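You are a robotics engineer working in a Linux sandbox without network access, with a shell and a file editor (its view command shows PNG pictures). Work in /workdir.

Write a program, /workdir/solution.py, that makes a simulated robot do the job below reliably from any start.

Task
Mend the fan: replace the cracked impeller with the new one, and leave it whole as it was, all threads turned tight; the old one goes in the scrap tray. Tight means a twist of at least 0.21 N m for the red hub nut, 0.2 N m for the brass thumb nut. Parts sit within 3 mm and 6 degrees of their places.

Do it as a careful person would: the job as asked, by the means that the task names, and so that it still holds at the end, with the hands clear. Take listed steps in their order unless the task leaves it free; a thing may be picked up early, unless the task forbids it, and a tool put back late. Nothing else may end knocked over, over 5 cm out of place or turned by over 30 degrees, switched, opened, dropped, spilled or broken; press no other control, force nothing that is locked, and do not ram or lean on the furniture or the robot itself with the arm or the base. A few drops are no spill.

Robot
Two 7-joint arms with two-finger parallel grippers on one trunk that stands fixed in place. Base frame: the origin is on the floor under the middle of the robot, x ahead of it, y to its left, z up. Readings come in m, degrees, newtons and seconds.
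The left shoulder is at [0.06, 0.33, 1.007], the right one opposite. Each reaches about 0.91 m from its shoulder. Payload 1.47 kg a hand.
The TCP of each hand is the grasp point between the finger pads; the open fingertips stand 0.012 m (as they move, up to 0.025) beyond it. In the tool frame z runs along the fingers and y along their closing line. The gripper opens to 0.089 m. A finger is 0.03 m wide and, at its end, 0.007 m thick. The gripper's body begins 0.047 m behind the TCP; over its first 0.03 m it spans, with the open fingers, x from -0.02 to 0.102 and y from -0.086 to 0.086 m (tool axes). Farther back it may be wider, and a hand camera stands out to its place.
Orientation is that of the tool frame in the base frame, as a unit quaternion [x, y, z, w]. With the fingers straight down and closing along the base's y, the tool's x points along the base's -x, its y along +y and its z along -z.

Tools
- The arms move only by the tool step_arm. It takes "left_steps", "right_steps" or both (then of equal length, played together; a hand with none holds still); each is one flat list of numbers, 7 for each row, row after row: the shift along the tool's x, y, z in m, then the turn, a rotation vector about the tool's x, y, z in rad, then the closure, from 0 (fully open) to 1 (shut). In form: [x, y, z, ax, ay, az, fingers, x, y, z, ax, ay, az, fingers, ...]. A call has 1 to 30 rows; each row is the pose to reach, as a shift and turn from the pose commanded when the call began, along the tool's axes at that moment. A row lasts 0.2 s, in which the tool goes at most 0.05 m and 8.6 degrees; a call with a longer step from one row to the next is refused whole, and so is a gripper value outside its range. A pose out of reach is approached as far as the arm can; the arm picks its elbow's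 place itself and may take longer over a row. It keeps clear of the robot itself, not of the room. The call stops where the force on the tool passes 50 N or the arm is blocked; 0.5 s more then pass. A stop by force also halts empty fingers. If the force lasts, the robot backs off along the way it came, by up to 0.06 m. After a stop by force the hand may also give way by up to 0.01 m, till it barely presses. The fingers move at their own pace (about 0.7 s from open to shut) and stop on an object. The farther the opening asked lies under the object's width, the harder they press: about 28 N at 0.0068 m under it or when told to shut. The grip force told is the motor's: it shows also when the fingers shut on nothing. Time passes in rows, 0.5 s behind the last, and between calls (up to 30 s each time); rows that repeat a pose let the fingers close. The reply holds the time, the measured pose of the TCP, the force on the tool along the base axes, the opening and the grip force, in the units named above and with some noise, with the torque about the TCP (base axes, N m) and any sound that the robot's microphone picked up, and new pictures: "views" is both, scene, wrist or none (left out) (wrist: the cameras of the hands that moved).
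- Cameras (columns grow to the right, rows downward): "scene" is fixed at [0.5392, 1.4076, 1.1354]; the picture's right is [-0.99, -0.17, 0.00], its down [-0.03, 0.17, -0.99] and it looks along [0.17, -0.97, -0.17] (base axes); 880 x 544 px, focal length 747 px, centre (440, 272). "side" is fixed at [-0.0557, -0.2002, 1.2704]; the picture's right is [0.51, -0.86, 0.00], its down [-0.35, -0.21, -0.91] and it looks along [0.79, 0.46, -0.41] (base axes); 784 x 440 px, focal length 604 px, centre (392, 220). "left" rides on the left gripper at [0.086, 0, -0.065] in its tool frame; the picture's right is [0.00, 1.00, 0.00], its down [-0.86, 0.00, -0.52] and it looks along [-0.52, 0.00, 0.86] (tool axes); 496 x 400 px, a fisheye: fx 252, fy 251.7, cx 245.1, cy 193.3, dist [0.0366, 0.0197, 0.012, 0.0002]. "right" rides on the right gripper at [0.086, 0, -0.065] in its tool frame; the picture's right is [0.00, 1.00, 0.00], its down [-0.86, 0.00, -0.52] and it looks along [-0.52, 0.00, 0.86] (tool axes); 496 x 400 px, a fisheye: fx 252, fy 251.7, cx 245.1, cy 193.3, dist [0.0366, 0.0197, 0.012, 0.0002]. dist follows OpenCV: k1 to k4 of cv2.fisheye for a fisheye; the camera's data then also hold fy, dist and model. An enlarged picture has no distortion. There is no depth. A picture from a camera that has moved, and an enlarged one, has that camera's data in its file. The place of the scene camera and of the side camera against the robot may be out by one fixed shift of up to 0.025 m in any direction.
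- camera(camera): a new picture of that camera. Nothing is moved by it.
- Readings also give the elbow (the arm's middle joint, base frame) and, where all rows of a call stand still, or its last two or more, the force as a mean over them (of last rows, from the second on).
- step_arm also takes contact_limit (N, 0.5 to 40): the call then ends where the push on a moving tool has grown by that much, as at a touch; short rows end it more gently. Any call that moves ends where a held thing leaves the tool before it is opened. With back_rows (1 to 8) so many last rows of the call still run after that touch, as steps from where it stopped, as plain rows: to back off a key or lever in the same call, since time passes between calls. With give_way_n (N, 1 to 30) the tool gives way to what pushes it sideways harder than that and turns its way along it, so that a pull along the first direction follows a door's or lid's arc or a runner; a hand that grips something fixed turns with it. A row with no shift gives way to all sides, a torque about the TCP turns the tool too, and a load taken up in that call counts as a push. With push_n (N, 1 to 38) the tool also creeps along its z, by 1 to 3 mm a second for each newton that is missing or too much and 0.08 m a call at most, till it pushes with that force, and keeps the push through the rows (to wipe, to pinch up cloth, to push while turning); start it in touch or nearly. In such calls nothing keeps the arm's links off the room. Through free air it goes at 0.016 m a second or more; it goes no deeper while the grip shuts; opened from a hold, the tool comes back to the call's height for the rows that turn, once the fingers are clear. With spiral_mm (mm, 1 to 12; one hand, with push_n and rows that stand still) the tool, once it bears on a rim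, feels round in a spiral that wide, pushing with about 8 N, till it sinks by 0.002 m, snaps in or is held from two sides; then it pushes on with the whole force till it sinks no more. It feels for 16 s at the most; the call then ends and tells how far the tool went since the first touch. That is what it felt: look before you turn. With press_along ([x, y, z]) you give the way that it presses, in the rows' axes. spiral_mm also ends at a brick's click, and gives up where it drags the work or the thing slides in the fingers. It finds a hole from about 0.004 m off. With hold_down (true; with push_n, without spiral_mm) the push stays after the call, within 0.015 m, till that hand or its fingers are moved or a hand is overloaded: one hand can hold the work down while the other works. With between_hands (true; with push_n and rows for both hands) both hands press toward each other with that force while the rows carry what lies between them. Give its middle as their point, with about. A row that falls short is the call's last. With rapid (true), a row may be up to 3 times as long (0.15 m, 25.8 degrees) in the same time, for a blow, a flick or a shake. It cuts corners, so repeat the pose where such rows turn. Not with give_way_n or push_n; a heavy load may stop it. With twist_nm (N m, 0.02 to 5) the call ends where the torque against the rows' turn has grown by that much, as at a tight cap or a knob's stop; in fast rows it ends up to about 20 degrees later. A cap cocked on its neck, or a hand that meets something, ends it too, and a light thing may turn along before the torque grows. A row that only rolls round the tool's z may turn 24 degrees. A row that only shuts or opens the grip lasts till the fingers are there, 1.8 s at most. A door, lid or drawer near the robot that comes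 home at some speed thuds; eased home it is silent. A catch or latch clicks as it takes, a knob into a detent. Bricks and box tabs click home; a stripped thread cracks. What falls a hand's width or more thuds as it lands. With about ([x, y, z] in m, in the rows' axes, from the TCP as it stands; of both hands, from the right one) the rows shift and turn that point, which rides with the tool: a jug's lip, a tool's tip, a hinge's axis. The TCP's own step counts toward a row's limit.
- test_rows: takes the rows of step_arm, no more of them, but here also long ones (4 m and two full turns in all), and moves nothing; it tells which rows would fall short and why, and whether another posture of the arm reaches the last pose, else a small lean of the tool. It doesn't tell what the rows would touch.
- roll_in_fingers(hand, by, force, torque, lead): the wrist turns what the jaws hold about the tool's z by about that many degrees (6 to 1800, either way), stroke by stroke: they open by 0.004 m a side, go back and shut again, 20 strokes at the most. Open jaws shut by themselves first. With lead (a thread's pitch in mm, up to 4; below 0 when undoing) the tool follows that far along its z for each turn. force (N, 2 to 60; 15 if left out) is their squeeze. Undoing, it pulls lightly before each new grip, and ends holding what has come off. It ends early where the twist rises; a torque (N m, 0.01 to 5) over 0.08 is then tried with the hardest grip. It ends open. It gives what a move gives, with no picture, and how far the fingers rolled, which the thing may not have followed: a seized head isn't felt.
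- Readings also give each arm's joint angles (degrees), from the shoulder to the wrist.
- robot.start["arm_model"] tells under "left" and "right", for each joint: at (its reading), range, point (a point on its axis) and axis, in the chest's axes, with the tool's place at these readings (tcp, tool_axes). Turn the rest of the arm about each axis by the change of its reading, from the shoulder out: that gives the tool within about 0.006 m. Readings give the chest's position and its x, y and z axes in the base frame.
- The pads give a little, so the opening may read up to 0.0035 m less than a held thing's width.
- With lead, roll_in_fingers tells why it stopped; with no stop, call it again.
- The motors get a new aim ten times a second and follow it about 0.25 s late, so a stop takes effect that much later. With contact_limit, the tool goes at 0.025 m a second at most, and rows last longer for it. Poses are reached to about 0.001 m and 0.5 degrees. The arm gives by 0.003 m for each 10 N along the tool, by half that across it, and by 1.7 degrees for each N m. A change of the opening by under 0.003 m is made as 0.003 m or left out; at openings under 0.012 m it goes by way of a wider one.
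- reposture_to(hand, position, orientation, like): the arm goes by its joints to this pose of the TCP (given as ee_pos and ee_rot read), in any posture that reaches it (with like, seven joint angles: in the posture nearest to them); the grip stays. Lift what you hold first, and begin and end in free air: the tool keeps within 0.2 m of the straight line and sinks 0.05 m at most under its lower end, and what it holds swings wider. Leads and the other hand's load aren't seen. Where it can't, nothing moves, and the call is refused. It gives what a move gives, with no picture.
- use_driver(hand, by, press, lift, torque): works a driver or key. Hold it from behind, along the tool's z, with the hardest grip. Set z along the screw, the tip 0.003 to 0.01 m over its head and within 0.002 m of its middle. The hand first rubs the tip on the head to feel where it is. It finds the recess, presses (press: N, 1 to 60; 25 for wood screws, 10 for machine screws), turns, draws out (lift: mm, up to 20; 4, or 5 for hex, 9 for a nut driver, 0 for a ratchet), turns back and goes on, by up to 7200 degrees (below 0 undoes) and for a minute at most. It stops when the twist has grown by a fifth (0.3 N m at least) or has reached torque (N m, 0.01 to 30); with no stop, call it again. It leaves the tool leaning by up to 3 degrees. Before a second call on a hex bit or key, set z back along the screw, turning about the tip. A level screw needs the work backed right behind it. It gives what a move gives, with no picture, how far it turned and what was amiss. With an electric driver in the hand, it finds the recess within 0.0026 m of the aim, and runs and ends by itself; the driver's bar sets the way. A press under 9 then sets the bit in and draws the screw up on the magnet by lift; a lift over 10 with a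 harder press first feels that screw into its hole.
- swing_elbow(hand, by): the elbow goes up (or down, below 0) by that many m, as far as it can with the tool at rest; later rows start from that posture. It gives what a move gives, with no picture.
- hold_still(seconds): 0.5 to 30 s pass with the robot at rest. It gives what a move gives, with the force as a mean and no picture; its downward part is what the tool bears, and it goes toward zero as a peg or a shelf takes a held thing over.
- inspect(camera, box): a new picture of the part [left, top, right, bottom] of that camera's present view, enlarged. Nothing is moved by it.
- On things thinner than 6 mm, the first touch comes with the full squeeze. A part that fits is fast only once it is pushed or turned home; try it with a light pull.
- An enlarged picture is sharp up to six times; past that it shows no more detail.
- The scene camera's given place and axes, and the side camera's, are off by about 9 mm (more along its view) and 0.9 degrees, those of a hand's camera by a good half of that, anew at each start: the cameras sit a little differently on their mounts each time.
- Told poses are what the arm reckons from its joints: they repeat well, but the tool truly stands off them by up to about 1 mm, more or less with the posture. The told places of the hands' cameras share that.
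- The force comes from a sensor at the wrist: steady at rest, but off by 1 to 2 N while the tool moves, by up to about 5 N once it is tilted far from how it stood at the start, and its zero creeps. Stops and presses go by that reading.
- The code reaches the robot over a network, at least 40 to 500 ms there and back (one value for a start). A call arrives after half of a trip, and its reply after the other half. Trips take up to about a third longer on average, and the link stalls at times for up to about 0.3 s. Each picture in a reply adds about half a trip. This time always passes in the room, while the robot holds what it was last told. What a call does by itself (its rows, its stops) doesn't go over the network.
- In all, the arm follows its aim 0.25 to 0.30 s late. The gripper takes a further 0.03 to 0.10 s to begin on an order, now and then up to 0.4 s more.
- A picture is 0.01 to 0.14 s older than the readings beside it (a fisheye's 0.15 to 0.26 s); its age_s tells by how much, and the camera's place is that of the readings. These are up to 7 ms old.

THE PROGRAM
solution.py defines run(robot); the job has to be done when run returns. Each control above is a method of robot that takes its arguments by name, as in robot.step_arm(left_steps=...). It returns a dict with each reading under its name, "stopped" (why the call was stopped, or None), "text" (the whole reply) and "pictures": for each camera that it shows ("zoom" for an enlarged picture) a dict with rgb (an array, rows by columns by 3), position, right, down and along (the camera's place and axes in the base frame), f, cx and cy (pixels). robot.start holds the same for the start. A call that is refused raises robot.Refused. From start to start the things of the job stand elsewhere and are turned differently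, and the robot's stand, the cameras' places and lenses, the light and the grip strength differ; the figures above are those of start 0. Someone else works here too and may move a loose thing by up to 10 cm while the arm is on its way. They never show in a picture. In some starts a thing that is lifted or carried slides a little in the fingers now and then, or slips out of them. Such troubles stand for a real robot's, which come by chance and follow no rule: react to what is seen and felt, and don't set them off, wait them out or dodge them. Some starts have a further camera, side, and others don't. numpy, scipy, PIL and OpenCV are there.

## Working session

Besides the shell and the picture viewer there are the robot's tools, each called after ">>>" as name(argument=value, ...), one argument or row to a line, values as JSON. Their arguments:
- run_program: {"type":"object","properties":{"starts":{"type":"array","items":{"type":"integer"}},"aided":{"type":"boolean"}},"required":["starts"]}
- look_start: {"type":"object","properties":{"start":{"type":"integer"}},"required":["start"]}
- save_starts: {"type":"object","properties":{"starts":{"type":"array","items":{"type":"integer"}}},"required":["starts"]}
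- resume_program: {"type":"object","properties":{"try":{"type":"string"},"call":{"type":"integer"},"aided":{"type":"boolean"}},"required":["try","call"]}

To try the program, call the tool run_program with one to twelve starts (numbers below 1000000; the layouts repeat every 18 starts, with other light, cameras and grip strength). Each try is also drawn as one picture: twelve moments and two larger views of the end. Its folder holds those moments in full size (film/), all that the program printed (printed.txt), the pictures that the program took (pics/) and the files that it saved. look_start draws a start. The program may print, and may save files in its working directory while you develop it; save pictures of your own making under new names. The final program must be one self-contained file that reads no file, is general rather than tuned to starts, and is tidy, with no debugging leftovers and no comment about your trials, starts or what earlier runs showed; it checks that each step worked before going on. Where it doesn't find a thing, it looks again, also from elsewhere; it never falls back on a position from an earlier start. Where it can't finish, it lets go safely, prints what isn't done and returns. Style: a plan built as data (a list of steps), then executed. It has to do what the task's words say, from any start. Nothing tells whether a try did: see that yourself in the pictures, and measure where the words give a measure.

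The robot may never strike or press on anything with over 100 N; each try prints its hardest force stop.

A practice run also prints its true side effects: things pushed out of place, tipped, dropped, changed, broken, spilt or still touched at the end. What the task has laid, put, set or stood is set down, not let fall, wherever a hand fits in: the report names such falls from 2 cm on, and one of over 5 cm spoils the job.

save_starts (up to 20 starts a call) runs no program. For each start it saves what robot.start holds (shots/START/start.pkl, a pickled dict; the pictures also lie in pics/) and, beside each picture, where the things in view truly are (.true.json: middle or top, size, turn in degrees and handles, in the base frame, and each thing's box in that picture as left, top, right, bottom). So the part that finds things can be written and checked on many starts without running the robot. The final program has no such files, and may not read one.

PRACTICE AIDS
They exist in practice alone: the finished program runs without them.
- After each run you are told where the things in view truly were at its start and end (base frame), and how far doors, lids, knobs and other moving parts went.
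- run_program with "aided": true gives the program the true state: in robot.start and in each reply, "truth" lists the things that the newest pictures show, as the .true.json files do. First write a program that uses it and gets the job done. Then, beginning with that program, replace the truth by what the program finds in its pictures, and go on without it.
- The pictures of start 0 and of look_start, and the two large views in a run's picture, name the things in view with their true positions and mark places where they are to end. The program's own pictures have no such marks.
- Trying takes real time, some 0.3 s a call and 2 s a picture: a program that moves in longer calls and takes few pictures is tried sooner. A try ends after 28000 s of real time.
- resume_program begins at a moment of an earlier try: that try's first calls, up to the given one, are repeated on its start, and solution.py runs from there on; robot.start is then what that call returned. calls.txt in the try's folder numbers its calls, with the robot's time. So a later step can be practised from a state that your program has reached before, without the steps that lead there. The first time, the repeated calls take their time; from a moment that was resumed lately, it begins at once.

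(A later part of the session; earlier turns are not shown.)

```bash
cd /workdir; cat src/c_hand.py
```

```text
# ------------------------------------------------------------------------------------------------------ moving

@dataclass
class Load:
    """How a part sits in the fingers."""
    part: Part
    offset: np.ndarray          # its top in the tool's axes
    lean: float                 # the tool's lean at which the part is upright
    spin: float                 # its turn less the tool's yaw


class Hand:
    """One arm with its gripper and camera."""

    def __init__(self, robot, side):
        self.robot, self.side = robot, side
        self.shoulder = np.add(robot.start["chest position"], [0.06, 0.33 if side == "left" else -0.33, 0.0])
        model = robot.start["arm_model"][side]
        self.wrist_sense = -np.sign(np.dot(model["axis"][-1], model["tool_axes"][2]))
        self.load = None
        self.correction = np.zeros(6)
        self.calibrated = False
        self.read(robot.start)
        self.opening = self.width
        self.lens = robot.camera(camera=side)["pictures"][side]
        shades = np.log(self.lens["rgb"].reshape(-1, 3) + 10.0)
        self.gains = np.exp(-np.median(shades - shades.mean(1, keepdims=True), axis=0))

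    def read(self, reply):
        self.tcp = np.array(reply[self.side + "_ee_pos"])
        self.axes = Rotation.from_quat(reply[self.side + "_ee_rot"]).as_matrix()
        self.yaw = bearing(self.axes[:, 1]) + 90
        self.lean = np.degrees(np.arcsin(self.axes[2, 0]))
        self.width = reply[self.side + "_width"]
        self.twist = reply[self.side + "_wrist_torque"][2]      # against a clockwise turn
        self.upper_arm = reply[self.side + "_joint angles"][2]                      # its roll, which drifts
        self.wrist = reply[self.side + "_joint angles"][-1] * self.wrist_sense      # grows with the yaw

    def outward(self, point):
        """The yaw at which the wrist is in the middle of its range."""
        return bearing(point - self.shoulder)

    def reach(self, z, lean=0.0):
        """How far from the shoulder, seen from above, the TCP gets with ease."""
        rise = z + TOOL_LENGTH * np.cos(np.radians(lean)) - self.shoulder[2]
        return 0.076 + np.sqrt(0.635 ** 2 - rise ** 2) + TOOL_LENGTH * np.sin(np.radians(lean))

    def reaches(self, tcp, axes):
        wrist = tcp - TOOL_LENGTH * axes[:, 2]
        return 0.24 < apart(wrist, self.shoulder) < self.reach(wrist[2] - TOOL_LENGTH)

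    def gap(self, tcp, axes, points):
        """How far the gripper and the forearm stay from points, with the tool at a pose."""
        x, y, z = ((points - tcp) @ axes).T[:, :, None]
        beyond = np.maximum(GRIPPER[:, 0] - x, x - GRIPPER[:, 1]), abs(y) - GRIPPER[:, 2], z - GRIPPER[:, 3]
        arm = np.linspace(tcp - TOOL_LENGTH * axes[:, 2], self.shoulder, 15)
        return min(np.max(beyond, axis=0).min(), cdist(points, arm).min() - FOREARM_RADIUS)

    def lean_for(self, point):
        """The least outward lean that brings a point, and the way up from it, within reach."""
        distance = apart(point, self.shoulder)
        return next((lean for lean in range(45) if distance <= self.reach(point[2] + CLEARING, lean)), 45)

    def over(self, point, lean=0.0, z=TRAVEL):
        """The place above a point, or the nearest one within reach."""
        share = min(1.0, self.reach(z, lean) / apart(point, self.shoulder))
        return at_height(self.shoulder + (point - self.shoulder) * share, z)

    def row(self, shift=(0, 0, 0), turn=(0, 0, 0)):
        return [*shift, *turn, float(np.clip(1 - self.opening / FULL_OPENING, 0, 1))]

    def play(self, rows, **feel):
        """Run rows. Tells whether they ended at what was to be felt; any other stop is a trouble."""
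        reply = self.robot.step_arm(**{self.side + "_steps": np.ravel(rows).tolist()}, views="none", **feel)
        self.read(reply)
        if self.load and self.width < self.load.part.kind.width - 0.008:
            part = self.load.part
            part.top, part.lost_by, self.load = self.load_top(), self, None
            raise Trouble(f"the {part.name} slipped out of the fingers")
        if reply["stopped"] and not feel:
            raise Trouble(f"the {self.side} arm was stopped: {reply['stopped']}")
        return bool(reply["stopped"])

    def go(self, point, yaw=None, lean=None, pace=0.04, **feel):
        """Move the TCP along a straight line, by a pace for each row. Tells whether it ended at a touch."""
        yaw, lean = self.yaw if yaw is None else yaw, self.lean if lean is None else lean
        for _ in range(8):
            start, before = self.tcp, self.axes
            now = self.outward(self.tcp) + self.wrist
            now += wrap(self.yaw - now)
            turn = self.outward(point) + wrap(yaw - self.outward(point)) - now
            count = int(max(np.linalg.norm(point - self.tcp) / pace, np.hypot(turn, lean - self.lean) / 7.5)) + 1
            rows = []
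            for share in np.minimum(np.arange(1, min(count + 2, 28)) / count, 1):
                axes = orientation(now + turn * share, self.lean + (lean - self.lean) * share)
                rows.append(self.row((point - self.tcp) * share @ self.axes,
                                     Rotation.from_matrix(self.axes.T @ axes).as_rotvec()))
            if self.play(rows, **feel):
                return True
            if count <= len(rows) and np.linalg.norm(point - self.tcp) < 0.003 and abs(wrap(yaw - self.yaw)) < 2:
                return False
            if np.linalg.norm(self.tcp - start) < 0.001 and np.allclose(self.axes, before, atol=0.02):
                break
        raise Trouble(f"the {self.side} arm does not reach {np.round(point, 3)}")

    def rise(self):
        if self.tcp[2] < TRAVEL - 0.004:
            self.go(self.over(self.tcp, self.lean))

    def travel(self, point, yaw=None, lean=0.0, z=TRAVEL):
        """Go up, then across to above a point."""
        if abs(self.upper_arm) > (90 if self.load else 65):
            self.rest()
        self.rise()
        self.go(self.over(point, lean, z), self.outward(point) if yaw is None else yaw, lean)

    def rest(self):
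        """Get out of the way, high up and to the side, and unwind the shoulder there."""
        place = at_height(self.shoulder + [0.42, 0.16 * np.sign(self.shoulder[1]), 0.0], 1.12)
        self.rise()
        self.go(place, self.outward(place), 0.0)
        if abs(self.upper_arm) > 25:
            self.read(self.robot.reposture_to(hand=self.side, position=place.tolist(), like=REST_POSTURE,
                                              orientation=Rotation.from_matrix(self.axes).as_quat().tolist()))

    def fingers(self, opening):
        self.opening = opening
        self.play([self.row()])

    def grip(self, part):
        self.fingers(0.0)
        if abs(self.width - part.kind.width) > 0.003:
            raise Trouble(f"the fingers did not shut on the {part.name}")
        self.load = Load(part, (part.top - self.tcp) @ self.axes * [1, 0, 1], self.lean, part.spin - self.yaw)

    def lift(self, way=UP, length=CLEARING - GRIP_HEIGHT):
        """Pull the gripped part up gently. Tells whether it came free."""
        start = self.tcp
        return not (self.go(start + 0.004 * way, pace=0.001, contact_limit=4)
                    or self.go(start + length * way, pace=0.004, contact_limit=6))

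    def release(self, kind):
        self.load = None
        self.fingers(kind.width + 0.01)

    def load_top(self):
        return self.tcp + self.axes @ self.load.offset

    def tcp_for(self, top, yaw):
        """Where the TCP has to be for the held part to stand upright with its top at a place."""
        return top - orientation(yaw, self.load.lean) @ self.load.offset

    def carry(self, top, yaw, **feel):
        return self.go(self.tcp_for(top, yaw), yaw, self.load.lean, **feel)

    def lower(self, top, yaw, force):
        """Lower the held part till it bears. Tells how far its top then is over the place."""
        if not self.carry(top + 0.005 * UP, yaw, pace=0.003, contact_limit=force):
            self.carry(top - 0.006 * UP, yaw, pace=0.0015, contact_limit=force)
        return self.load_top()[2] - top[2]

    def feel_in(self, top):
        """Feel round for the pin that the held part bears on. Tells how far its top then is over the place."""
        self.play([self.row()] * 3, push_n=8, spiral_mm=3, press_along=(-UP @ self.axes).tolist())
        return self.load_top()[2] - top[2]

    def regrip(self, kind, wrist, z):
        """Open the fingers, roll the wrist to an angle, go to a height and shut them again."""
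        turn, sink = self.wrist - wrist, self.tcp[2] - z
        count = int(abs(turn) / ROLL_STEP) + 1
        self.opening = kind.width + 0.009
        rows = [self.row()] + [self.row((0, 0, sink), (0, 0, np.radians(turn) * share))
                               for share in np.arange(count + 1) / count]
        self.opening = 0.0
        self.play(rows + [self.row(rows[-1][:3], rows[-1][3:6])])
        if abs(self.width - kind.width) > 0.003:
            raise Trouble("the fingers did not shut on the nut")

    def roll(self, turn, pitch, step=ROLL_STEP, **feel):
        """Turn what is gripped, clockwise from above, following its thread. Tells whether a twist ended it."""
        count = int(np.ceil(abs(turn) / step))
        return self.play([self.row((0, 0, pitch * angle / 360), (0, 0, np.radians(angle)))
                          for angle in turn * np.arange(1, count + 1) / count], **feel)

    def view(self, picture, tcp=None, correction=None):
        """A picture with its camera's true pose: the told one, corrected for how it sits on its mount."""
        tcp, correction = self.tcp if tcp is None else tcp, self.correction if correction is None else correction
        told = np.column_stack([picture["right"], picture["down"], picture["along"]])
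        origin = tcp + told @ CAMERA_AXES.T @ (CAMERA_PLACE + correction[:3])
        return View(picture, origin, told @ Rotation.from_rotvec(correction[3:]).as_matrix(), self.gains)

    def glance(self):
        return self.view(self.robot.camera(camera=self.side)["pictures"][self.side])

    def look(self, point, radius):
        """An enlarged view of a level circle."""
        rim = (point + radius * heading(np.arange(0, 360, 30)) - self.tcp) @ self.axes
        pixels = project(self.lens, (rim - CAMERA_PLACE - self.correction[:3]) @ CAMERA_AXES)
        size = np.array(self.lens["rgb"].shape[1::-1]) - 1
        half = np.clip(np.ptp(pixels, axis=0).max() / 2 + 6, 40, size.min() / 2)
        middle = np.clip((pixels.min(0) + pixels.max(0)) / 2, half, size - half)
        box = [int(edge) for edge in (*(middle - half), *(middle + half))]
        return self.view(self.robot.inspect(camera=self.side, box=box)["pictures"]["zoom"])

    def measure(self, radii, guess, reach, spread):
        """The view and the middle of level circles near a guess, or None. Their size tells their height."""
        for _ in range(2):
            view = self.look(guess, max(radii) + reach + spread)
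            score, guess = search_rings(view, guess, radii, reach, spread)
            if score < 0.45 / np.sqrt(len(radii)):
                return None
            if reach <= 0.006:
                break
            reach, spread = 0.003, min(spread, 0.004)
        share, centre, _ = fit_rings(view, guess, radii)
        outermost, _ = search_rings(view, centre, radii[:1], 0.0005)
        return (view, centre) if share > 0.55 and outermost > 0.15 else None

    def sight(self, radii, guess, reach=0.005, spread=0.0):
        """The middle of level circles near a guess, at the guess's height if that agrees with their size."""
        found = self.measure(radii, guess, reach, spread if self.calibrated else CAMERA_DOUBT)
        if found is None:
            return None
        view, centre = found
        agrees = abs(centre[2] - guess[2]) < (view.origin[2] - guess[2]) * 0.00014 / max(radii)
        return view.along(centre, guess[2]) if agrees else centre

    def calibrate(self, radii, target):
        """Learn how the camera sits on its mount, from many sides of circles whose height is known."""
        z, outward, guess, sightings = target[2], self.outward(target), target, []
        for turn, back, side, rise in ((0, 0.06, 0, 0), (0, 0.03, 0.06, 0), (0, 0.03, -0.06, 0), (120, 0, 0, 0),
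                                       (0, 0, 0, -0.035), (-120, 0, 0, 0), (0, 0, 0, 0.08)):
            place = target - back * heading(outward) + side * heading(outward + 90)
            self.go(self.over(place, z=TRAVEL + rise), outward + turn, 0.0)
            found = self.measure(radii, guess, 0.02, CAMERA_DOUBT)
            if found:
                view, centre = found
                sightings.append((view.picture, self.tcp, (centre - view.origin) @ view.axes))
                guess = at_height(centre, z)
        if len(sightings) < 6:
            raise Trouble(f"the {self.side} camera lost sight of its target")

        def misses(x):
            errors = []
            for picture, tcp, local in sightings:
                told = dict(picture, rgb=np.zeros((1, 1, 3)))
                view = self.view(told, tcp, x[:6] * [1, 1, 1, 10, 10, 10] / 1000)
                centre, known = view.origin + view.axes @ local, at_height(target, z) + np.r_[x[6:], 0] / 1000
                errors.append([*(view.along(centre, z) - known)[:2], (centre[2] - z) * 0.03 / (view.origin[2] - z)])
            return np.ravel(errors) * 1000

        best = least_squares(lambda x: np.r_[misses(x), 0.03 * x[:3], 0.3 * x[3:6]], np.zeros(8)).x
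        if np.abs(misses(best)).max() > 1.0:
            raise Trouble(f"the views of the {self.side} camera disagree")
        self.correction, self.calibrated = best[:6] * [1, 1, 1, 10, 10, 10] / 1000, True

    def check_load(self):
        """See how the held part sits in the fingers by now. Tells whether it was made out."""
        load, kind, hinge = self.load, self.load.part.kind, self.axes[:, 1]
        guess = self.load_top()
        view = self.look(guess, kind.radius + 0.006 if kind is GUARD else kind.width / 2 + 0.01)
        upright = self.axes @ orientation(self.yaw, load.lean).T @ turned(self.yaw + load.spin)
        for tilt in (0, -8, 8, -16, 16, -26, 26):
            frame = turned(tilt, hinge) @ upright
            if kind is GUARD:
                share, top, frame = max((fit_guard(view, guess - sink * UP, frame) for sink in (0, 0.004, 0.008)),
                                        key=lambda entry: entry[0])
            else:
                _, top = search_rings(view, guess - 0.003 * UP, kind.rings, 0.007, 0.006, frame)
                share, top, frame = fit_rings(view, top, kind.rings, frame, hinge)
            if share > 0.45:
                load.offset = (top - self.tcp) @ self.axes
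                load.lean = min(np.degrees(np.arcsin(frame[:, 2] @ self.axes[:, 0])), STEEPEST)
                load.spin = bearing(frame[:, 0]) - self.yaw
                return True
        return False
```

```bash
cd /workdir; sed -n 1,420p src/d_job.py
```

```text
# ----------------------------------------------------------------------------------------------------- the job

THUMB_NUTS = ("first thumb nut", "second thumb nut", "third thumb nut")
STANDPOINTS = ((0, 0, 0), (-0.06, 0.12, 0), (-0.06, -0.12, 0), (0.08, 0, 0))      # for a search, round its middle


class Job:
    """What is known about the bench, and the steps of the work. Each step may be repeated after a trouble."""

    def __init__(self, robot):
        self.left, self.right = Hand(robot, "left"), Hand(robot, "right")
        self.nuts = [Part(name, THUMB_NUT, BRASS, post=post) for post, name in enumerate(THUMB_NUTS)]
        self.guard = Part("guard", GUARD, dark_wire)
        self.hub_nut = Part("hub nut", HUB_NUT, RED)
        self.cracked = Part("cracked impeller", IMPELLER, TAN)
        self.new = Part("new impeller", IMPELLER, white, mounted=False)
        self.stack = [self.guard, self.hub_nut, self.cracked, self.new, Part("collar", COLLAR, white)]
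        self.parts = {part.name: part for part in self.nuts + self.stack}
        self.fan = self.tray = self.grid = self.bare = None
        self.spin = self.blade_spin = 0.0       # of the first post, and of the blades as they were found
        self.fan_known = False
        self.drawn, self.swung = np.zeros(3), 0.0       # how far the robot has slid and turned the fan
        self.slid = False                               # it has done so since the fan was last found

    # Finding

    def place_of(self, part):
        """Where the top of a part is when it sits on the fan."""
        off_centre = 0.0 if part.post is None else POST_CIRCLE * heading(self.spin + 120.0 * part.post)
        return at_height(self.fan + off_centre, part.kind.seat)

    def uppermost(self):
        return next(part for part in self.stack if part.mounted)

    def examine(self, hand, part, guess, reach=0.005, spread=0.0):
        """Look closely for a part near a guess, and note its place. Tells whether it is there."""
        kind, spin = part.kind, part.spin
        if kind is GUARD:
            view = hand.look(guess, kind.radius + reach)
            if reach > 0.005:
                matches = pattern_matches(view, part, guess, reach, 0.012 if hand.calibrated else CAMERA_DOUBT, 0.001)
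                if not matches:
                    return False
                guess = matches[0][1]
                marks = (THUMB_NUT.rings, guess[2] - 0.001), (EYELET_RINGS, guess[2] - EYELET_DEPTH)
                spin += wrap(triangle_spin(view, guess, marks) - spin, kind.symmetry)
            share, top, frame = fit_guard(view, guess, turned(spin))
            top, spin = top if share > 0.4 else None, bearing(frame[:, 0])
        else:
            top = hand.sight(kind.rings, guess, reach, spread)
            if kind is IMPELLER and top is not None and reach > 0.005:
                matches = pattern_matches(hand.glance(), part, top, 0.004)
                spin = matches[0][2] / 5 if matches else spin
        if top is None:
            return False
        if apart(top, part.top) > 0.008:
            part.blocked = ()
        part.top, part.spin = top, spin
        return True

    def visit(self, hand, part, guess, reach, spread):
        """Go above a guess and examine a part there."""
        lean = hand.lean_for(guess)
        back, z = (0.04, TRAVEL + 0.04) if part.kind is GUARD else (0.0, TRAVEL)
        hand.rise()
        hand.opening = part.kind.width + 0.012
        hand.travel(guess - back * heading(hand.outward(guess)), lean=lean, z=z)
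        return self.examine(hand, part, guess, reach, spread)

    def overlook(self, hand, point):
        """A view from high up, straight down on a point."""
        hand.travel(point - 0.09 * heading(hand.outward(point)), lean=25.0, z=TRAVEL + 0.12)
        return hand.glance()

    def lookalikes(self, part):
        return [other.top for other in self.parts.values()
                if other.kind is part.kind and other is not part and other.top is not None]

    def approachable(self, point, near):
        """Whether a point lies by a bare place of the bench, or near another one and not much farther back."""
        return (self.bare[apart(self.grid, point) < 0.02].any()
                or (apart(point, near) < 0.25 and point[0] < near[0] + 0.12))

    def locate(self, hand, part):
        """Find a part: where it was last seen, or else anywhere round there."""
        last, kind = part.top, part.kind
        if self.visit(hand, part, last, 0.012, kind.thread if part.mounted else 0.0):
            return
        if part.mounted and self.fan_known:
            self.lose_fan()
        level = at_height(last, kind.seat if part.mounted else BENCH + kind.height)
        for shift in STANDPOINTS:
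            view = self.overlook(hand, level + shift)
            others = [view.along(other, level[2]) for other in self.lookalikes(part)]
            guesses = [top for _, top, _ in pattern_matches(view, part, level, 0.4)
                       if self.approachable(top, last) and all(apart(top, other) > kind.radius for other in others)]
            for guess in guesses[:3]:
                if self.visit(hand, part, guess, 0.02, 0.008) or self.tip_over(hand, part, guess):
                    return
        raise Trouble(f"the {part.name} is not to be found")

    def tip_over(self, hand, part, guess):
        """If a nut stands on its rim near a guess, push it over onto a face. Tells whether it then lies there."""
        kind = part.kind
        if part.mounted or not kind.thread or apart(guess, self.fan) < BASE_RADIUS:
            return False
        hand.travel(guess - CAMERA_PLACE[0] * heading(hand.outward(guess)))
        guess = at_height(guess, BENCH + kind.radius)
        box = outline(hand.look(guess, kind.radius + 0.02), part, guess, 0.02)
        if box is None or np.abs(box[1] - (kind.height, kind.width)).max() > 0.004:
            return False
        middle, _, axis = box
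        push = min(heading(np.array([axis, axis + 180])), key=lambda way: apart(middle + 0.01 * way, part.spot))
        start = at_height(middle - 0.03 * push, BENCH + kind.width - 0.014 + FINGERTIP)
        hand.opening = 0.0
        hand.travel(start, self.clear_yaw(hand, start, 0.0, axis, 180))
        for forward, upward in ((0.0, 0.0), (0.013, 0.013), (0.028, 0.013)):
            if hand.go(start + forward * push + upward * UP, pace=0.003, contact_limit=4):
                break
        return self.visit(hand, part, at_height(middle + 0.02 * push, BENCH + kind.height), 0.02, 0.0)

    def locate_aslant(self, hand, part):
        """Find a part that lies on or against something, at any height and slant. Gives the way that its top faces."""
        kind, middle, others = part.kind, at_height(part.top, BENCH + 0.07), self.lookalikes(part)
        views = [self.overlook(hand, middle + shift) for shift in STANDPOINTS]
        _, place, frame = search_aslant(views, pattern_scores, part, middle, 0.11, kind.radius, 0.003, others)
        top, views = place + kind.depth * frame[:, 2], []
        for shift in STANDPOINTS:
            self.overlook(hand, top + shift)
            views.append(hand.look(top, kind.radius + 0.01 if kind is GUARD else kind.width))
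        if kind is GUARD:
            fits = [fit_guard(view, top, frame @ turned(spin)) for view in views for spin in range(0, 60, 10)]
            score, top, frame = max(fits, key=lambda entry: entry[0])
        else:
            score, top, frame = search_aslant(views, ring_scores, kind.rings, top, 0.015, kind.width / 2, 0.0005,
                                              others)
        if score < (0.4 if kind is GUARD else 0.25):
            raise Trouble(f"the {part.name} is not to be found")
        part.top = top
        return frame[:, 2]

    def find_fallen(self, hand, part):
        """Find a part that has slipped out of the fingers; unless it is on its pin or lies free, fetch it out."""
        kind, home, slipped_at = part.kind, self.place_of(part), part.top
        part.mounted = bool(apart(slipped_at, home) < 0.03
                            and self.visit(hand, part, home + kind.thread * UP, 0.012, 0.008)
                            and apart(part.top, home) < 0.004)
        if not part.mounted:
            if part.top is slipped_at:
                part.top = at_height(slipped_at, BENCH + kind.height)
            try:
                self.locate(hand, part)
                free = apart(part.top, self.fan) > 0.17 and part.top[2] < BENCH + kind.height + 0.012
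            except Trouble:
                free = False
            if part.blocked or not free:
                self.salvage(hand, part, self.locate_aslant(hand, part))
        part.lost_by = None

    def settle_fan(self, centre, spin):
        centre, turn = at_height(centre, BENCH), wrap(spin - self.spin, 120)
        if self.slid:
            self.drawn, self.swung, self.slid = self.drawn + centre - self.fan, self.swung + turn, False
        self.fan, self.spin = centre, self.spin + turn
        for part in self.parts.values():
            if part.mounted:
                part.top = at_height(self.place_of(part), part.kind.seat if part.top is None else part.top[2])
        self.fan_known = True

    def lose_fan(self):
        self.fan_known = False
        raise Trouble("the fan is not where it was")

    def find_fan(self):
        """Find the fan from what is uppermost on it, unless nothing has put its place in doubt."""
        if not self.fan_known:
            part = self.uppermost()
            self.locate(self.left, part)
            if part is self.guard:
                self.settle_fan(part.top, part.spin)
            else:
                self.overlook(self.left, part.top)
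                view = self.left.look(part.top, FRAME_RADIUS + 0.02)
                self.settle_fan(part.top, triangle_spin(view, part.top, (STUD, SHOULDER)))

    def sight_mark(self, mark, place, back=0.0):
        """The exact middle of a mark of the fan, seen from above or from farther back."""
        hand, (radii, z) = self.left, mark
        lean = hand.load.lean if hand.load else hand.lean_for(place)
        for turn in (0, 50, -50):
            yaw = hand.outward(place) + turn
            hand.travel(place - back * heading(yaw), yaw, lean)
            found = hand.measure(radii, at_height(place, z), 0.004, 0.0)
            if found:
                return found[0].along(found[1], z)
        return self.lose_fan()

    def sight_studs(self):
        studs = np.array([self.sight_mark(STUD, self.place_of(nut)) for nut in self.nuts])
        turns = [wrap(bearing(stud - studs.mean(0)) - self.spin, 120) for stud in studs]
        self.settle_fan(studs.mean(0), self.spin + np.mean(turns))

    def find_tray(self, hand):
        for shift in ((0, 0, 0), (0, 0, 0), (-0.06, 0.1, 0), (-0.06, -0.1, 0), (0, 0, 0)):
            share, middle = match_tray(self.overlook(hand, self.tray + shift), self.tray, 0.15)
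            if share > 0.4:
                moved, self.tray = apart(middle, self.tray), middle
                if moved < 0.02:
                    return
        raise Trouble("the scrap tray is not to be found")

    # Making room

    def loose_things(self, but=None):
        """The middles and radii of what lies on the bench, or is to lie there."""
        things = [(self.tray, TRAY_SIDE * 0.7)]
        for part in self.parts.values():
            places = (part.spot, None if part.mounted else part.top)
            things += [(place, part.kind.radius) for place in places if place is not None and part is not but]
        return things

    def best_spot(self, part, taker):
        """The best place for a part to wait for a hand, or None: on the bare bench, in reach, with room round it."""
        room = distance_transform_edt(self.bare) * apart(self.grid[0, 0], self.grid[0, 1])
        for place, radius in self.loose_things(but=part) + [(self.fan, BASE_RADIUS)]:
            room = np.minimum(room, apart(self.grid, place) - radius)
        giving, taking = apart(self.grid, self.left.shoulder), apart(self.grid, taker.shoulder)
        fit = ((room > max(part.kind.radius + 0.005, 0.04)) & (giving < 0.73) & (taking < 0.77)
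               & (apart(self.grid, self.fan) > 0.19) & (self.grid[..., 0] < (self.fan - self.drawn)[0] + 0.02)
               & (np.minimum(giving, taking) > 0.3))
        strain = np.maximum(np.maximum(giving, taking) - 0.66, 0)
        merit = np.minimum(room - part.kind.radius, 0.05) - 0.5 * strain - 0.1 * apart(self.grid, self.fan)
        if part.kind.thread:        # a nut may roll
            merit += 0.25 * np.minimum(self.grid[..., 0] - self.grid[self.bare][:, 0].min(), 0.18)
        return self.grid[best_cell(np.where(fit, merit, -1))] if fit.any() else None

    def scrapping_hand(self):
        """The left hand, unless the tray is far for it and there is a spot where the right one can take over."""
        far = self.left.lean_for(self.tray) > LEAN_AT_FAN
        return self.right if far and self.best_spot(self.cracked, self.right) is not None else self.left

    def allot_spot(self, part):
        spot = self.best_spot(part, self.scrapping_hand() if part is self.cracked else self.left)
        if spot is None:
            raise Trouble(f"there is no room for the {part.name}")
        part.spot = spot

    def clear_yaw(self, hand, point, lean, spin=0.0, period=10.0, blocked=()):
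        """Of the yaws a period apart, the one nearest to outward that clears the fan and is not known as blocked."""
        outward, behind = hand.outward(point), 0.045 + 0.1 * np.sin(np.radians(lean))

        def cost(yaw):
            ahead, aside = heading(np.array([yaw, yaw + 90])) @ (self.fan - point)
            gap = np.hypot(max(-behind - ahead, ahead - 0.105, 0), max(abs(aside) - 0.086, 0)) - FRAME_RADIUS
            alike = sum(abs(heading(yaw + 90) @ axes[:, 1]) ** 3 for axes in blocked)
            return abs(yaw - outward) + 1000 * alike + 100000 * max(0.015 - gap, 0)

        turns = wrap(spin - outward + np.arange(0, 360, period))
        return min(outward + turns[np.abs(turns) < 130], key=cost)

    def obstacles(self, but):
        """Points on the fan, and on the rims of the other parts."""
        circle = heading(np.arange(0, 360, 6))
        points = [self.fan + SHROUD_RADIUS * circle + z * UP for z in SHROUD_EDGES]
        points += [at_height(self.place_of(nut), z) + 0.006 * circle[::10]
                   for nut in self.nuts for z in np.linspace(BENCH, STUD[1], 14)]
        for part in self.parts.values():
            if part is not but and part.top is not None:
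                rim = WIRE_RINGS[-1] if part.kind is GUARD else part.kind.radius
                points += [part.top + part.kind.width / 2 * circle, part.top + rim * circle - part.kind.depth * UP]
        return np.vstack(points)

    def way_in(self, hand, part, axis):
        """The TCP, yaw and lean that best keep the arm clear at a part, and the slant against the part's axis."""
        obstacles, outward, ways = self.obstacles(but=part), hand.outward(part.top), []
        for turn, lean in product(range(-130, 131, 5), range(0, 71, 5)):
            axes = orientation(outward + turn, lean)
            slant, askew, _ = np.degrees(np.arcsin(np.clip(axis @ axes, -1, 1)))
            tcp = part.top - 0.011 * axis - axes @ [-FINGER_HALF * min(slant / 30, 1), 0.0, FINGERTIP]
            gap, path = hand.gap(tcp, axes, obstacles), (at_height(tcp - CLEARING * axes[:, 2], OVERHEAD), tcp)
            if gap > -0.006 and -5 < slant < STEEPEST and all(hand.reaches(place, axes) for place in path):
                tried = sum(np.exp(-np.sum((axes - other) ** 2) / 0.6) for other in part.blocked)
                tightness = np.interp(gap, (-0.006, 0.004, 0.01), (330, 30, 0))
                cost = tightness + 0.5 * askew ** 2 + abs(slant - 8) + 0.2 * abs(turn) + 200 * tried
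                ways.append((cost, tcp, outward + turn, lean, slant))
        if not ways:
            raise Trouble(f"the {part.name} lies out of reach")
        return min(ways, key=lambda way: way[0])[1:]

    def slide_fan(self, shift, turn=0.0):
        """Slide the fan over the bench by what is uppermost on it."""
        hand, part = self.left, self.uppermost()
        self.straddle(hand, part, hand.lean_for(part.top + shift))
        hand.grip(part)
        self.fan_known, self.slid = False, True
        hand.go(hand.tcp + shift, hand.yaw + turn, pace=0.006)
        part.top = hand.load_top()
        hand.release(part.kind)
        self.find_fan()

    # Handling

    def straddle(self, hand, part, lean=0.0):
        """Bring the open fingers round a part."""
        self.locate(hand, part)
        lean = max(lean, hand.lean_for(part.top))
        spin, period = (part.spin + 60, 120.0) if part.kind is GUARD else (0.0, 10.0)
        yaw = self.clear_yaw(hand, part.top, lean, spin, period, part.blocked)
        above = GRIP_HEIGHT * UP + FINGER_HALF * np.sin(np.radians(lean)) * (UP - heading(yaw))
        hand.travel(part.top, yaw, lean)
        met = hand.go(part.top + above + 0.03 * UP, **({} if part.mounted else GENTLY))
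        if not (met or self.examine(hand, part, part.top)):
            raise Trouble(f"the {part.name} is no longer where it was")
        if met or hand.go(part.top + above, pace=0.003, contact_limit=5):
            part.blocked += (hand.axes,)
            part.lost_by = None if part.mounted else hand
            raise Trouble(f"the fingers met something at the {part.name}")
        part.blocked = ()

    def pick(self, hand, part, lean=0.0):
        if hand.load is None:
            if part.mounted:
                self.find_fan()
            self.straddle(hand, part, lean)
            hand.grip(part)
            if not hand.lift():
                hand.release(part.kind)
                raise Trouble(f"the {part.name} does not come free")
            if part is self.cracked and part.mounted:
                self.blade_spin = part.spin
            part.mounted, part.lost_by = False, None

    def set_down(self, hand, place, floor):
        """Put the held part down. Tells whether it did get down to the floor; if not, it is still held."""
        part = hand.load.part
        top, yaw = at_height(place, floor + part.kind.height), self.clear_yaw(hand, place, hand.load.lean)
        hand.travel(top, yaw, hand.load.lean)
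        hand.check_load()
        care = GENTLY if hand.load.lean > LEAN_AT_FAN else {}
        if hand.carry(top + 0.04 * UP, yaw, **care) or hand.lower(top, yaw, 3) > 0.007:
            hand.rise()
            return False
        part.top, part.spin = at_height(hand.load_top(), top[2]), hand.yaw + hand.load.spin
        hand.release(part.kind)
        hand.rise()
        return True

    def put_aside(self, hand):
        part = hand.load.part
        if part.spot is None:
            self.allot_spot(part)
        for _ in range(3):
            if self.set_down(hand, part.spot, BENCH):
                return
            self.bare &= apart(self.grid, part.spot) > part.kind.radius + 0.04
            self.allot_spot(part)
        raise Trouble(f"the {part.name} finds no free place on the bench")

    def salvage(self, hand, part, axis):
        """Take a part that lies aslant or hemmed in, and put it on the bench."""
        tcp, yaw, lean, slant = self.way_in(hand, part, axis)
        before = tcp - CLEARING * orientation(yaw, lean)[:, 2]
        part.blocked += (orientation(yaw, lean),)
        hand.opening = part.kind.width + 0.009
        hand.travel(before, yaw, lean, OVERHEAD)
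        if hand.go(before, **GENTLY):
            raise Trouble(f"the gripper met something over the {part.name}")
        try:
            if hand.go(tcp, pace=0.003, contact_limit=4) and np.linalg.norm(hand.tcp - tcp) > 0.006:
                raise Trouble(f"the fingers met something at the {part.name}")
            hand.grip(part)
            hand.load.lean = slant
            if not hand.lift(-orientation(yaw, lean if part.kind.thread else slant)[:, 2], 0.08):
                raise Trouble(f"the {part.name} does not come free")
        except Trouble:
            hand.release(part.kind)
            hand.go(before, **GENTLY)
            raise
        part.blocked = ()
        hand.rise()
        hand.go(hand.over(hand.tcp, slant, max(hand.tcp[2], TRAVEL)), lean=slant)
        self.put_aside(hand)

    def let_go(self):
        """After a trouble: put down what is held, open the fingers, get clear and look for what has fallen."""
        for hand in (self.right, self.left):
            if hand.load and not hand.load.part.mounted:
                self.put_aside(hand)
            hand.load = None
            hand.fingers(max(hand.opening, hand.width + 0.01))
            hand.rise()
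        self.right.rest()
        for part in self.parts.values():
            if part.lost_by:
                self.find_fallen(part.lost_by, part)
                self.right.rest()

    def give_up(self, hand):
        """Lower whatever is still held till it bears, open the fingers and get clear."""
        if hand.load:
            hand.go(at_height(hand.tcp, BENCH + FINGERTIP), pace=0.003, contact_limit=3)
            hand.release(hand.load.part.kind)
        hand.rest()

    # The steps

    def survey(self):
        """Look over the bench for the fan, the new impeller, the tray and bare places."""
        self.withdraw()
        views, guards, impellers, trays = [], [], [], []
        for x, lean in ((0.5, 25.0), (0.42, 15.0), (0.52, 40.0)):
            for y in (0.55, 0.33, 0.11, -0.11):
                self.left.go(np.array([x, y, 1.12]), 0.0, lean)
                view = self.left.glance()
                views.append(view)
                ahead = np.array([0.6, view.origin[1], BENCH + IMPELLER.height])
                guards += pattern_matches(view, self.guard, at_height(ahead, GUARD.seat), 0.3, CAMERA_DOUBT)
                impellers += pattern_matches(view, self.new, ahead, 0.3)
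                trays.append(match_tray(view, ahead + [0.02, -0.05, 0.0], 0.3))
            guard, new, tray = (max(found, key=lambda match: match[0], default=(0,))
```

```bash
cd /workdir; sed -n 420,800p src/d_job.py; cat src/a_head.py
```

```text
            guard, new, tray = (max(found, key=lambda match: match[0], default=(0,))
                                for found in (guards, impellers, trays))
            if guard[0] > 0.28 and new[0] > 0.37 and tray[0] > 0.85:
                self.guard.top, self.new.top, self.tray = guard[1], new[1], tray[1]
                self.grid, self.bare = bare_bench(views, guard[1], min(guard[1][0] - 0.095, new[1][0] - 0.017))
                return
        raise Trouble("the fan, the new impeller and the tray are not all to be seen")

    def tune_camera(self):
        self.find_fan()
        nearest = min((nut.top for nut in self.nuts), key=lambda top: apart(top, self.left.shoulder))
        self.left.calibrate(THUMB_NUT.rings, at_height(nearest, THUMB_NUT.seat))
        for part in self.parts.values():
            if part.mounted:
                part.top = self.place_of(part)
        self.fan_known = False

    def look_closer(self):
        self.locate(self.left, self.new)
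        self.find_tray(self.left)

    def draw_fan_near(self):
        """Bring all three posts within reach of the upright tool, by the shortest way that is free."""
        for _ in range(3):
            self.find_fan()
            posts = [self.place_of(nut) for nut in self.nuts]
            if max(apart(post, self.left.shoulder) for post in posts) <= UPRIGHT_REACH:
                return
            shifts = plane_grid(np.zeros(3), 0.2, 0.005).reshape(-1, 3)
            fit = np.all([apart(post + shifts, self.left.shoulder) < UPRIGHT_REACH - 0.008 for post in posts], axis=0)
            for place, radius in self.loose_things():
                fit &= apart(self.fan + shifts, place) >= min(BASE_RADIUS + radius + 0.005, apart(self.fan, place))
            if fit.any():
                self.slide_fan(min(shifts[fit], key=np.linalg.norm))
        raise Trouble("the fan cannot be brought within reach")

    def make_room(self):
        if self.scrapping_hand() is self.right:
            self.allot_spot(self.cracked)
        if self.best_spot(self.guard, self.left) is None:
            self.cracked.spot = None
        for part in (self.guard, *self.nuts, self.hub_nut):
            self.allot_spot(part)

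    def unscrew(self, part):
        """Turn a nut till it has risen off its thread, and lift it off."""
        hand, kind = self.left, part.kind
        if not part.mounted:
            return
        self.draw_fan_near()
        self.straddle(hand, part)
        free = kind.seat + kind.thread
        for _ in range(4):
            for _ in range(max(2, int((free - part.top[2]) / kind.pitch * 180 / WRIST_RANGE) + 1)):
                hand.regrip(kind, -WRIST_RANGE, kind.seat + TURNING_HEIGHT)
                hand.roll(-2 * WRIST_RANGE, kind.pitch)
            hand.release(kind)
            if not self.examine(hand, part, at_height(part.top, free), spread=kind.thread):
                raise Trouble(f"the {part.name} is not to be seen between the fingers")
            if part.top[2] > free - 0.002:
                hand.go(part.top + GRIP_HEIGHT * UP)
                hand.grip(part)
                if hand.lift():
                    part.mounted = False
                    return
                hand.release(kind)
        raise Trouble(f"the {part.name} does not come off its thread")

    def set_aside(self, part):
        if part.spot is None:
            self.allot_spot(part)
        self.pick(self.left, part, self.left.lean_for(part.spot))
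        self.put_aside(self.left)

    def scrap(self, part):
        """Lay a part in the tray; where that is far, the right hand takes the part over on the bench."""
        hand = self.scrapping_hand()
        if hand is self.right:
            if part.mounted or hand.lean_for(part.top) > 20:
                self.set_aside(part)
            self.left.rest()
            if not hand.calibrated:
                self.locate(hand, part)
                hand.calibrate(part.kind.rings, at_height(part.top, BENCH + part.kind.height))
        self.find_tray(hand)
        self.pick(hand, part, hand.lean_for(self.tray))
        if not self.set_down(hand, self.tray, TRAY_FLOOR):
            raise Trouble(f"the {part.name} does not get down into the tray")
        self.find_tray(hand)
        self.locate(hand, part)
        if apart(part.top, self.tray) > 0.03 or part.top[2] > TRAY_FLOOR + part.kind.height + 0.006:
            raise Trouble(f"the {part.name} does not lie in the tray")
        part.spot = None
        self.right.rest()

    def put_on(self, part):
        """Lower a part over its pin or pins, as far as it goes without turning."""
        hand, kind = self.left, part.kind
        self.find_fan()
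        if kind.thread:
            self.draw_fan_near()
        if kind is GUARD:
            self.sight_studs()
        self.pick(hand, part)
        mark = (HUB_NUT.rings, HUB_NUT.seat) if kind is GUARD else kind.pin
        middle = self.sight_mark(mark, self.place_of(part), 0.0 if kind.thread else CAMERA_PLACE[0])
        top, outward = at_height(middle, kind.seat + kind.thread), hand.outward(middle)
        hand.travel(top, outward, hand.load.lean)
        if not hand.check_load():
            raise Trouble(f"the {part.name} is not to be made out in the fingers")
        spin = self.spin if kind is GUARD else self.blade_spin
        yaw = outward + wrap(spin - hand.load.spin - outward, kind.symmetry)
        hand.travel(top, yaw, hand.load.lean)
        for rise in (0.008, 0.004):
            hand.carry(at_height(top, kind.pin[1] + kind.height + rise), yaw)
        if hand.lower(top, yaw, 5) > 0.002 and hand.feel_in(top) > 0.002:
            raise Trouble(f"the {part.name} does not go on")
        part.top, part.spin, part.mounted = top, hand.yaw + hand.load.spin, True
        hand.release(kind)
        seen = self.examine(hand, part, top, spread=0.004) if kind.thread else self.visit(hand, part, top, 0.012, 0.0)
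        if not seen or apart(part.top, top) > 0.003 or abs(part.top[2] - top[2]) > 0.003:
            part.lost_by = hand
            raise Trouble(f"the {part.name} does not sit in its place")
        part.top = top

    def seated(self, hand, part):
        return (self.examine(hand, part, at_height(part.top, part.kind.seat), spread=part.kind.thread)
                and part.top[2] < part.kind.seat + 0.0015)

    def tighten(self, part):
        """Run a nut down its thread, then turn it on by small steps till it bears the twist asked for at rest."""
        hand, kind = self.left, part.kind
        z = kind.seat + TURNING_HEIGHT
        if np.linalg.norm(hand.tcp - part.top) < 0.025:
            hand.go(at_height(part.top, z + kind.thread), lean=0.0)
        else:
            self.draw_fan_near()
            self.straddle(hand, part)
        zero, borne = hand.twist, 0.0
        for _ in range(16):
            hand.regrip(kind, WRIST_RANGE, z)
            if hand.roll(2 * WRIST_RANGE, kind.pitch, twist_nm=0.15) and self.seated(hand, part):
                break
        else:
            raise Trouble(f"the {part.name} does not run down its thread")
        hand.regrip(kind, 90, z)
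        for turn in range(0, 180, 3):
            hand.roll(3, 0.0)
            borne = max(borne, hand.twist - zero)
            if hand.twist - zero > kind.tight + np.interp(turn, (60, 180), (0.08, 0.02)):
                break
        hand.release(kind)
        hand.rise()
        if borne < kind.tight + 0.02:
            raise Trouble(f"the {part.name} bears only {borne:.2f} N m")
        print(f"The {part.name} bears {borne:.2f} N m.")

    def push_fan_back(self):
        for slack in (0.003, 0.003, 0.006, 0.02):
            self.find_fan()
            if np.linalg.norm(self.drawn) < slack:
                return
            self.slide_fan(-self.drawn, -self.swung)
        raise Trouble("the fan does not go back to its place")

    def look_over(self):
        """See that the guard and its nuts are down in their places."""
        self.fan_known = False
        self.find_fan()
        for part in (self.guard, *self.nuts):
            self.locate(self.left, part)
            if np.linalg.norm(part.top - self.place_of(part)) > 0.004:
                raise Trouble(f"the {part.name} is not in its place")

    def withdraw(self):
        self.right.rest()
        self.left.rest()


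PLAN = [
    ("survey", None),
    ("tune_camera", None),
    ("look_closer", None),
    ("draw_fan_near", None),
    ("make_room", None),
    *[(action, nut) for nut in THUMB_NUTS for action in ("unscrew", "set_aside")],
    ("set_aside", "guard"),
    ("unscrew", "hub nut"),
    ("set_aside", "hub nut"),
    ("scrap", "cracked impeller"),
    ("put_on", "new impeller"),
    ("put_on", "hub nut"),
    ("tighten", "hub nut"),
    ("put_on", "guard"),
    *[(action, nut) for nut in THUMB_NUTS for action in ("put_on", "tighten")],
    ("push_fan_back", None),
    ("look_over", None),
    ("withdraw", None),
]
ATTEMPTS = 6


def wording(step):
    return " ".join(filter(None, step)).replace("_", " ")


def carry_out(job, step, troubles):
    """Do one step, letting go and beginning it anew after each trouble. Tells whether it was done."""
    action, name = step
    for _ in range(ATTEMPTS):
        try:
            getattr(job, action)(*([job.parts[name]] if name else []))
            return True
        except troubles as trouble:
            print(f"{wording(step)}: {trouble}")
        for _ in range(2):
            try:
                job.let_go()
                break
            except troubles as trouble:
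                print(f"letting go: {trouble}")
    return False


def run(robot):
    job, troubles = Job(robot), (Trouble, robot.Refused, ValueError)      # the last from a fit that breaks down
    for number, step in enumerate(PLAN):
        if not carry_out(job, step, troubles):
            for hand in (job.right, job.left):
                with suppress(*troubles):
                    job.give_up(hand)
            print("Not done: " + "; ".join(map(wording, PLAN[number:])))
            return
    print("The fan is mended.")
"""Mend the fan: swap the cracked impeller for the new one and screw everything tight again.

The left hand does the work, guided by its own camera. The right hand takes the cracked impeller over where the
scrap tray is too far for the left one. Lengths are in metres, angles in degrees and places in the base frame.
"""
from contextlib import suppress
from dataclasses import dataclass
from itertools import product
from typing import Callable, Optional

import cv2
import numpy as np
from scipy.ndimage import distance_transform_edt, gaussian_filter1d, label, maximum_filter
from scipy.optimize import least_squares
from scipy.spatial.distance import cdist
from scipy.spatial.transform import Rotation

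UP = np.array([0.0, 0.0, 1.0])
BENCH = 0.74
TRAVEL = BENCH + 0.2            # at this height of the TCP, whatever is held clears the fan
OVERHEAD = BENCH + 0.28         # and at this one, the gripper clears whatever has fallen on the fan

BASE_RADIUS = 0.134             # the fan's base plate, to its corners
FRAME_RADIUS = 0.1              # its posts and all that is on them
POST_CIRCLE = 0.084
SHROUD_RADIUS, SHROUD_EDGES = 0.074, (0.05, 0.08)
STUD = ((0.002,), BENCH + 0.132)        # marks: the radii of their edges, and their height
SHOULDER = ((0.006,), BENCH + 0.116)
SHAFT = ((0.003,), BENCH + 0.102)
WIRE_RINGS = (0.033, 0.047, 0.061, 0.073)
EYELET_RINGS = (0.009,)
EYELET_DEPTH = 0.016            # under the top of the guard's knob
TRAY_SIDE, TRAY_RIM, TRAY_FLOOR = 0.17, BENCH + 0.03, BENCH + 0.004

FULL_OPENING = 0.089
FINGERTIP = 0.0245              # beyond the TCP, when the fingers are nearly shut
GRIP_HEIGHT = 0.012             # of the TCP over the top of a part: the fingertips reach about as far under it
TURNING_HEIGHT = 0.0135         # over the top of a seated nut: the fingertips stay clear of what it sits on
FINGER_HALF = 0.015             # along the tool's x
TOOL_LENGTH = 0.247             # from the middle of the wrist to the TCP
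FOREARM_RADIUS = 0.115          # with its bend and its joints
GRIPPER = np.array([            # boxes in the tool's axes: their least and greatest x, greatest y and greatest z
    [-FINGER_HALF, FINGER_HALF, 0.028, FINGERTIP], [-0.02, 0.02, 0.07, -0.02],
    [-0.02, 0.102, 0.05, -0.047], [-0.045, 0.045, 0.045, -0.077]])
CAMERA_PLACE = np.array([0.086, 0.0, -0.065])
CAMERA_AXES = np.array([[0.0, -0.8562, -0.5167], [1.0, 0.0, 0.0], [0.0, -0.5167, 0.8562]])
CAMERA_DOUBT = 0.024            # how far a camera may be from its told place
WRIST_RANGE = 141               # the last joint is used this far to either side
ROLL_STEP = 23.5
CLEARING = 0.06                 # a part is lifted and lowered straight for this far
UPRIGHT_REACH = 0.68            # from the shoulder, for turning a nut
LEAN_AT_FAN = 30                # with more lean, the gripper's body would come near the posts
STEEPEST = 57                   # with more lean, the wrist would come down on the bench
GENTLY = dict(pace=0.005, contact_limit=6)      # for a move on which something may be in the way
REST_POSTURE = [-21, 0, 0, 100, 0, 90, 0]


class Trouble(Exception):
    """A step did not work out; it may be tried again."""


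def wrap(angle, period=360):
    return (angle + period / 2) % period - period / 2


def heading(angle):
    """Level unit vectors at angles from the base's x."""
    return np.stack([np.cos(np.radians(angle)), np.sin(np.radians(angle)), np.zeros_like(angle, float)], -1)


def bearing(vector):
    return np.degrees(np.arctan2(vector[1], vector[0]))


def apart(a, b):
    """The distance between places as seen from above."""
    return np.linalg.norm((a - b)[..., :2], axis=-1)


def at_height(point, z):
    return np.array([point[0], point[1], z])


def orientation(yaw, lean=0.0):
    """The tool's axes: its camera side toward the yaw, its fingers down and leaning that way."""
    return Rotation.from_euler("ZXY", [yaw, 180, lean], degrees=True).as_matrix()


def turned(angle, axis=UP):
    return Rotation.from_rotvec(np.radians(angle) * axis).as_matrix()


# ---------------------------------------------------------------------------------------------------- the parts

def hue_of(wanted, saturation):
    """A paint: a function that tells from 0 to 1 how much colours are like it."""
    def paint(colours):
        hue, purity, value = np.moveaxis(cv2.cvtColor(np.clip(colours / 255, 0, 1), cv2.COLOR_RGB2HSV), -1, 0)
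        return (np.exp(-(wrap(hue - wanted) / 18) ** 4) * np.clip((purity - saturation) / 0.15, 0, 1)
                * np.clip(value / 0.06 - 1, 0, 1))
    return paint


BRASS, RED, TAN = hue_of(42, 0.45), hue_of(3, 0.3), hue_of(38, 0.18)


def white(colours):
    return np.sqrt(np.clip(colours.min(-1) / 255, 0, 1))


def dark_wire(colours):
    return cv2.morphologyEx(np.log(np.maximum(colours.max(-1), 10)), cv2.MORPH_BLACKHAT, np.ones((5, 5)))


def disc(r, angle):
    """Patterns tell, round a part's middle, where to compare its paint and with what."""
    return r < 0.028, r < 0.013


def blades(r, angle):
    return (r > 0.028) & (r < 0.058), np.exp(5j * angle)


def wires(r, angle):
    return (r > 0.026) & (r < 0.08), sum(np.exp(-((r - radius) / 0.002) ** 2) for radius in WIRE_RINGS)


@dataclass(frozen=True)
class Kind:
    """What is known about a sort of part."""
    rings: tuple                # radii of the edges on its top face
    width: float                # between the fingers
    height: float
    radius: float               # over all
    seat: float                 # height of its top when it is in place on the fan
    pin: tuple                  # the tip of what it goes on
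    pattern: Callable
    depth: float                # of the pattern under the top
    symmetry: float = 1.0       # the turn after which it looks the same
    pitch: float = 0.0
    thread: float = 0.0         # how far it rises before it is free
    tight: float = 0.0          # N m


THUMB_NUT = Kind((0.012, 0.00415), 0.025, 0.015, 0.0125, BENCH + 0.135, STUD, disc, 0.004,
                 pitch=0.001, thread=0.006, tight=0.2)
HUB_NUT = Kind((0.01345, 0.00518), 0.028, 0.015, 0.014, BENCH + 0.103, SHAFT, disc, 0.004,
               pitch=0.00125, thread=0.007, tight=0.21)
IMPELLER = Kind((0.01655, 0.0058), 0.034, 0.028, 0.063, BENCH + 0.088, SHAFT, blades, 0.02, symmetry=72)
GUARD = Kind((0.018,), 0.038, 0.02, 0.093, BENCH + 0.136, STUD, wires, 0.018, symmetry=120)
COLLAR = Kind((0.012,), 0.024, 0.0, 0.012, BENCH + 0.06, SHAFT, disc, 0.0)


@dataclass(eq=False)
class Part:
    """One part, and what was last learnt about it."""
    name: str
    kind: Kind
    paint: Callable
    mounted: bool = True
    post: Optional[int] = None          # the post that it belongs on; None for the middle of the fan
    top: Optional[np.ndarray] = None    # the middle of its top face
    spin: float = 0.0                   # its turn about the vertical
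    spot: Optional[np.ndarray] = None   # where it is to wait on the bench
    lost_by: Optional["Hand"] = None    # it got away from that hand, and is yet to be found and fetched
    blocked: tuple = ()                 # the tool's axes at the times when it met something beside the part
```

```bash
cd /workdir; ls runs | tail -5; ls runs/042*; for d in runs/042*/; do ls $d; done | head -40
```

```text
042_start1039
042_start1040
042_start1041
042_start1042
042_start1048
runs/042_start1032:
calls.txt
film
film.png
pics
printed.txt
solution.py

runs/042_start1033:
calls.txt
film
film.png
pics
printed.txt
solution.py

runs/042_start1034:
calls.txt
film
film.png
pics
printed.txt
solution.py

runs/042_start1035:
calls.txt
film
film.png
pics
printed.txt
solution.py

runs/042_start1036:
calls.txt
film
film.png
pics
printed.txt
solution.py

runs/042_start1037:
calls.txt
film
film.png
pics
printed.txt
solution.py

runs/042_start1038:
calls.txt
film
film.png
pics
printed.txt
solution.py

runs/042_start1039:
calls.txt
film
film.png
pics
printed.txt
solution.py

runs/042_start1040:
calls.txt
film
film.png
pics
printed.txt
solution.py

runs/042_start1041:
calls.txt
film
film.png
pics
printed.txt
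solution.py

runs/042_start1042:
calls.txt
film
film.png
pics
printed.txt
solution.py

runs/042_start1048:
calls.txt
film
film.png
pics
printed.txt
solution.py
calls.txt
film
film.png
pics
printed.txt
solution.py
calls.txt
film
film.png
pics
printed.txt
solution.py
calls.txt
film
film.png
pics
printed.txt
solution.py
calls.txt
film
film.png
pics
printed.txt
solution.py
calls.txt
film
film.png
pics
printed.txt
solution.py
calls.txt
film
film.png
pics
printed.txt
solution.py
calls.txt
film
film.png
pics
```

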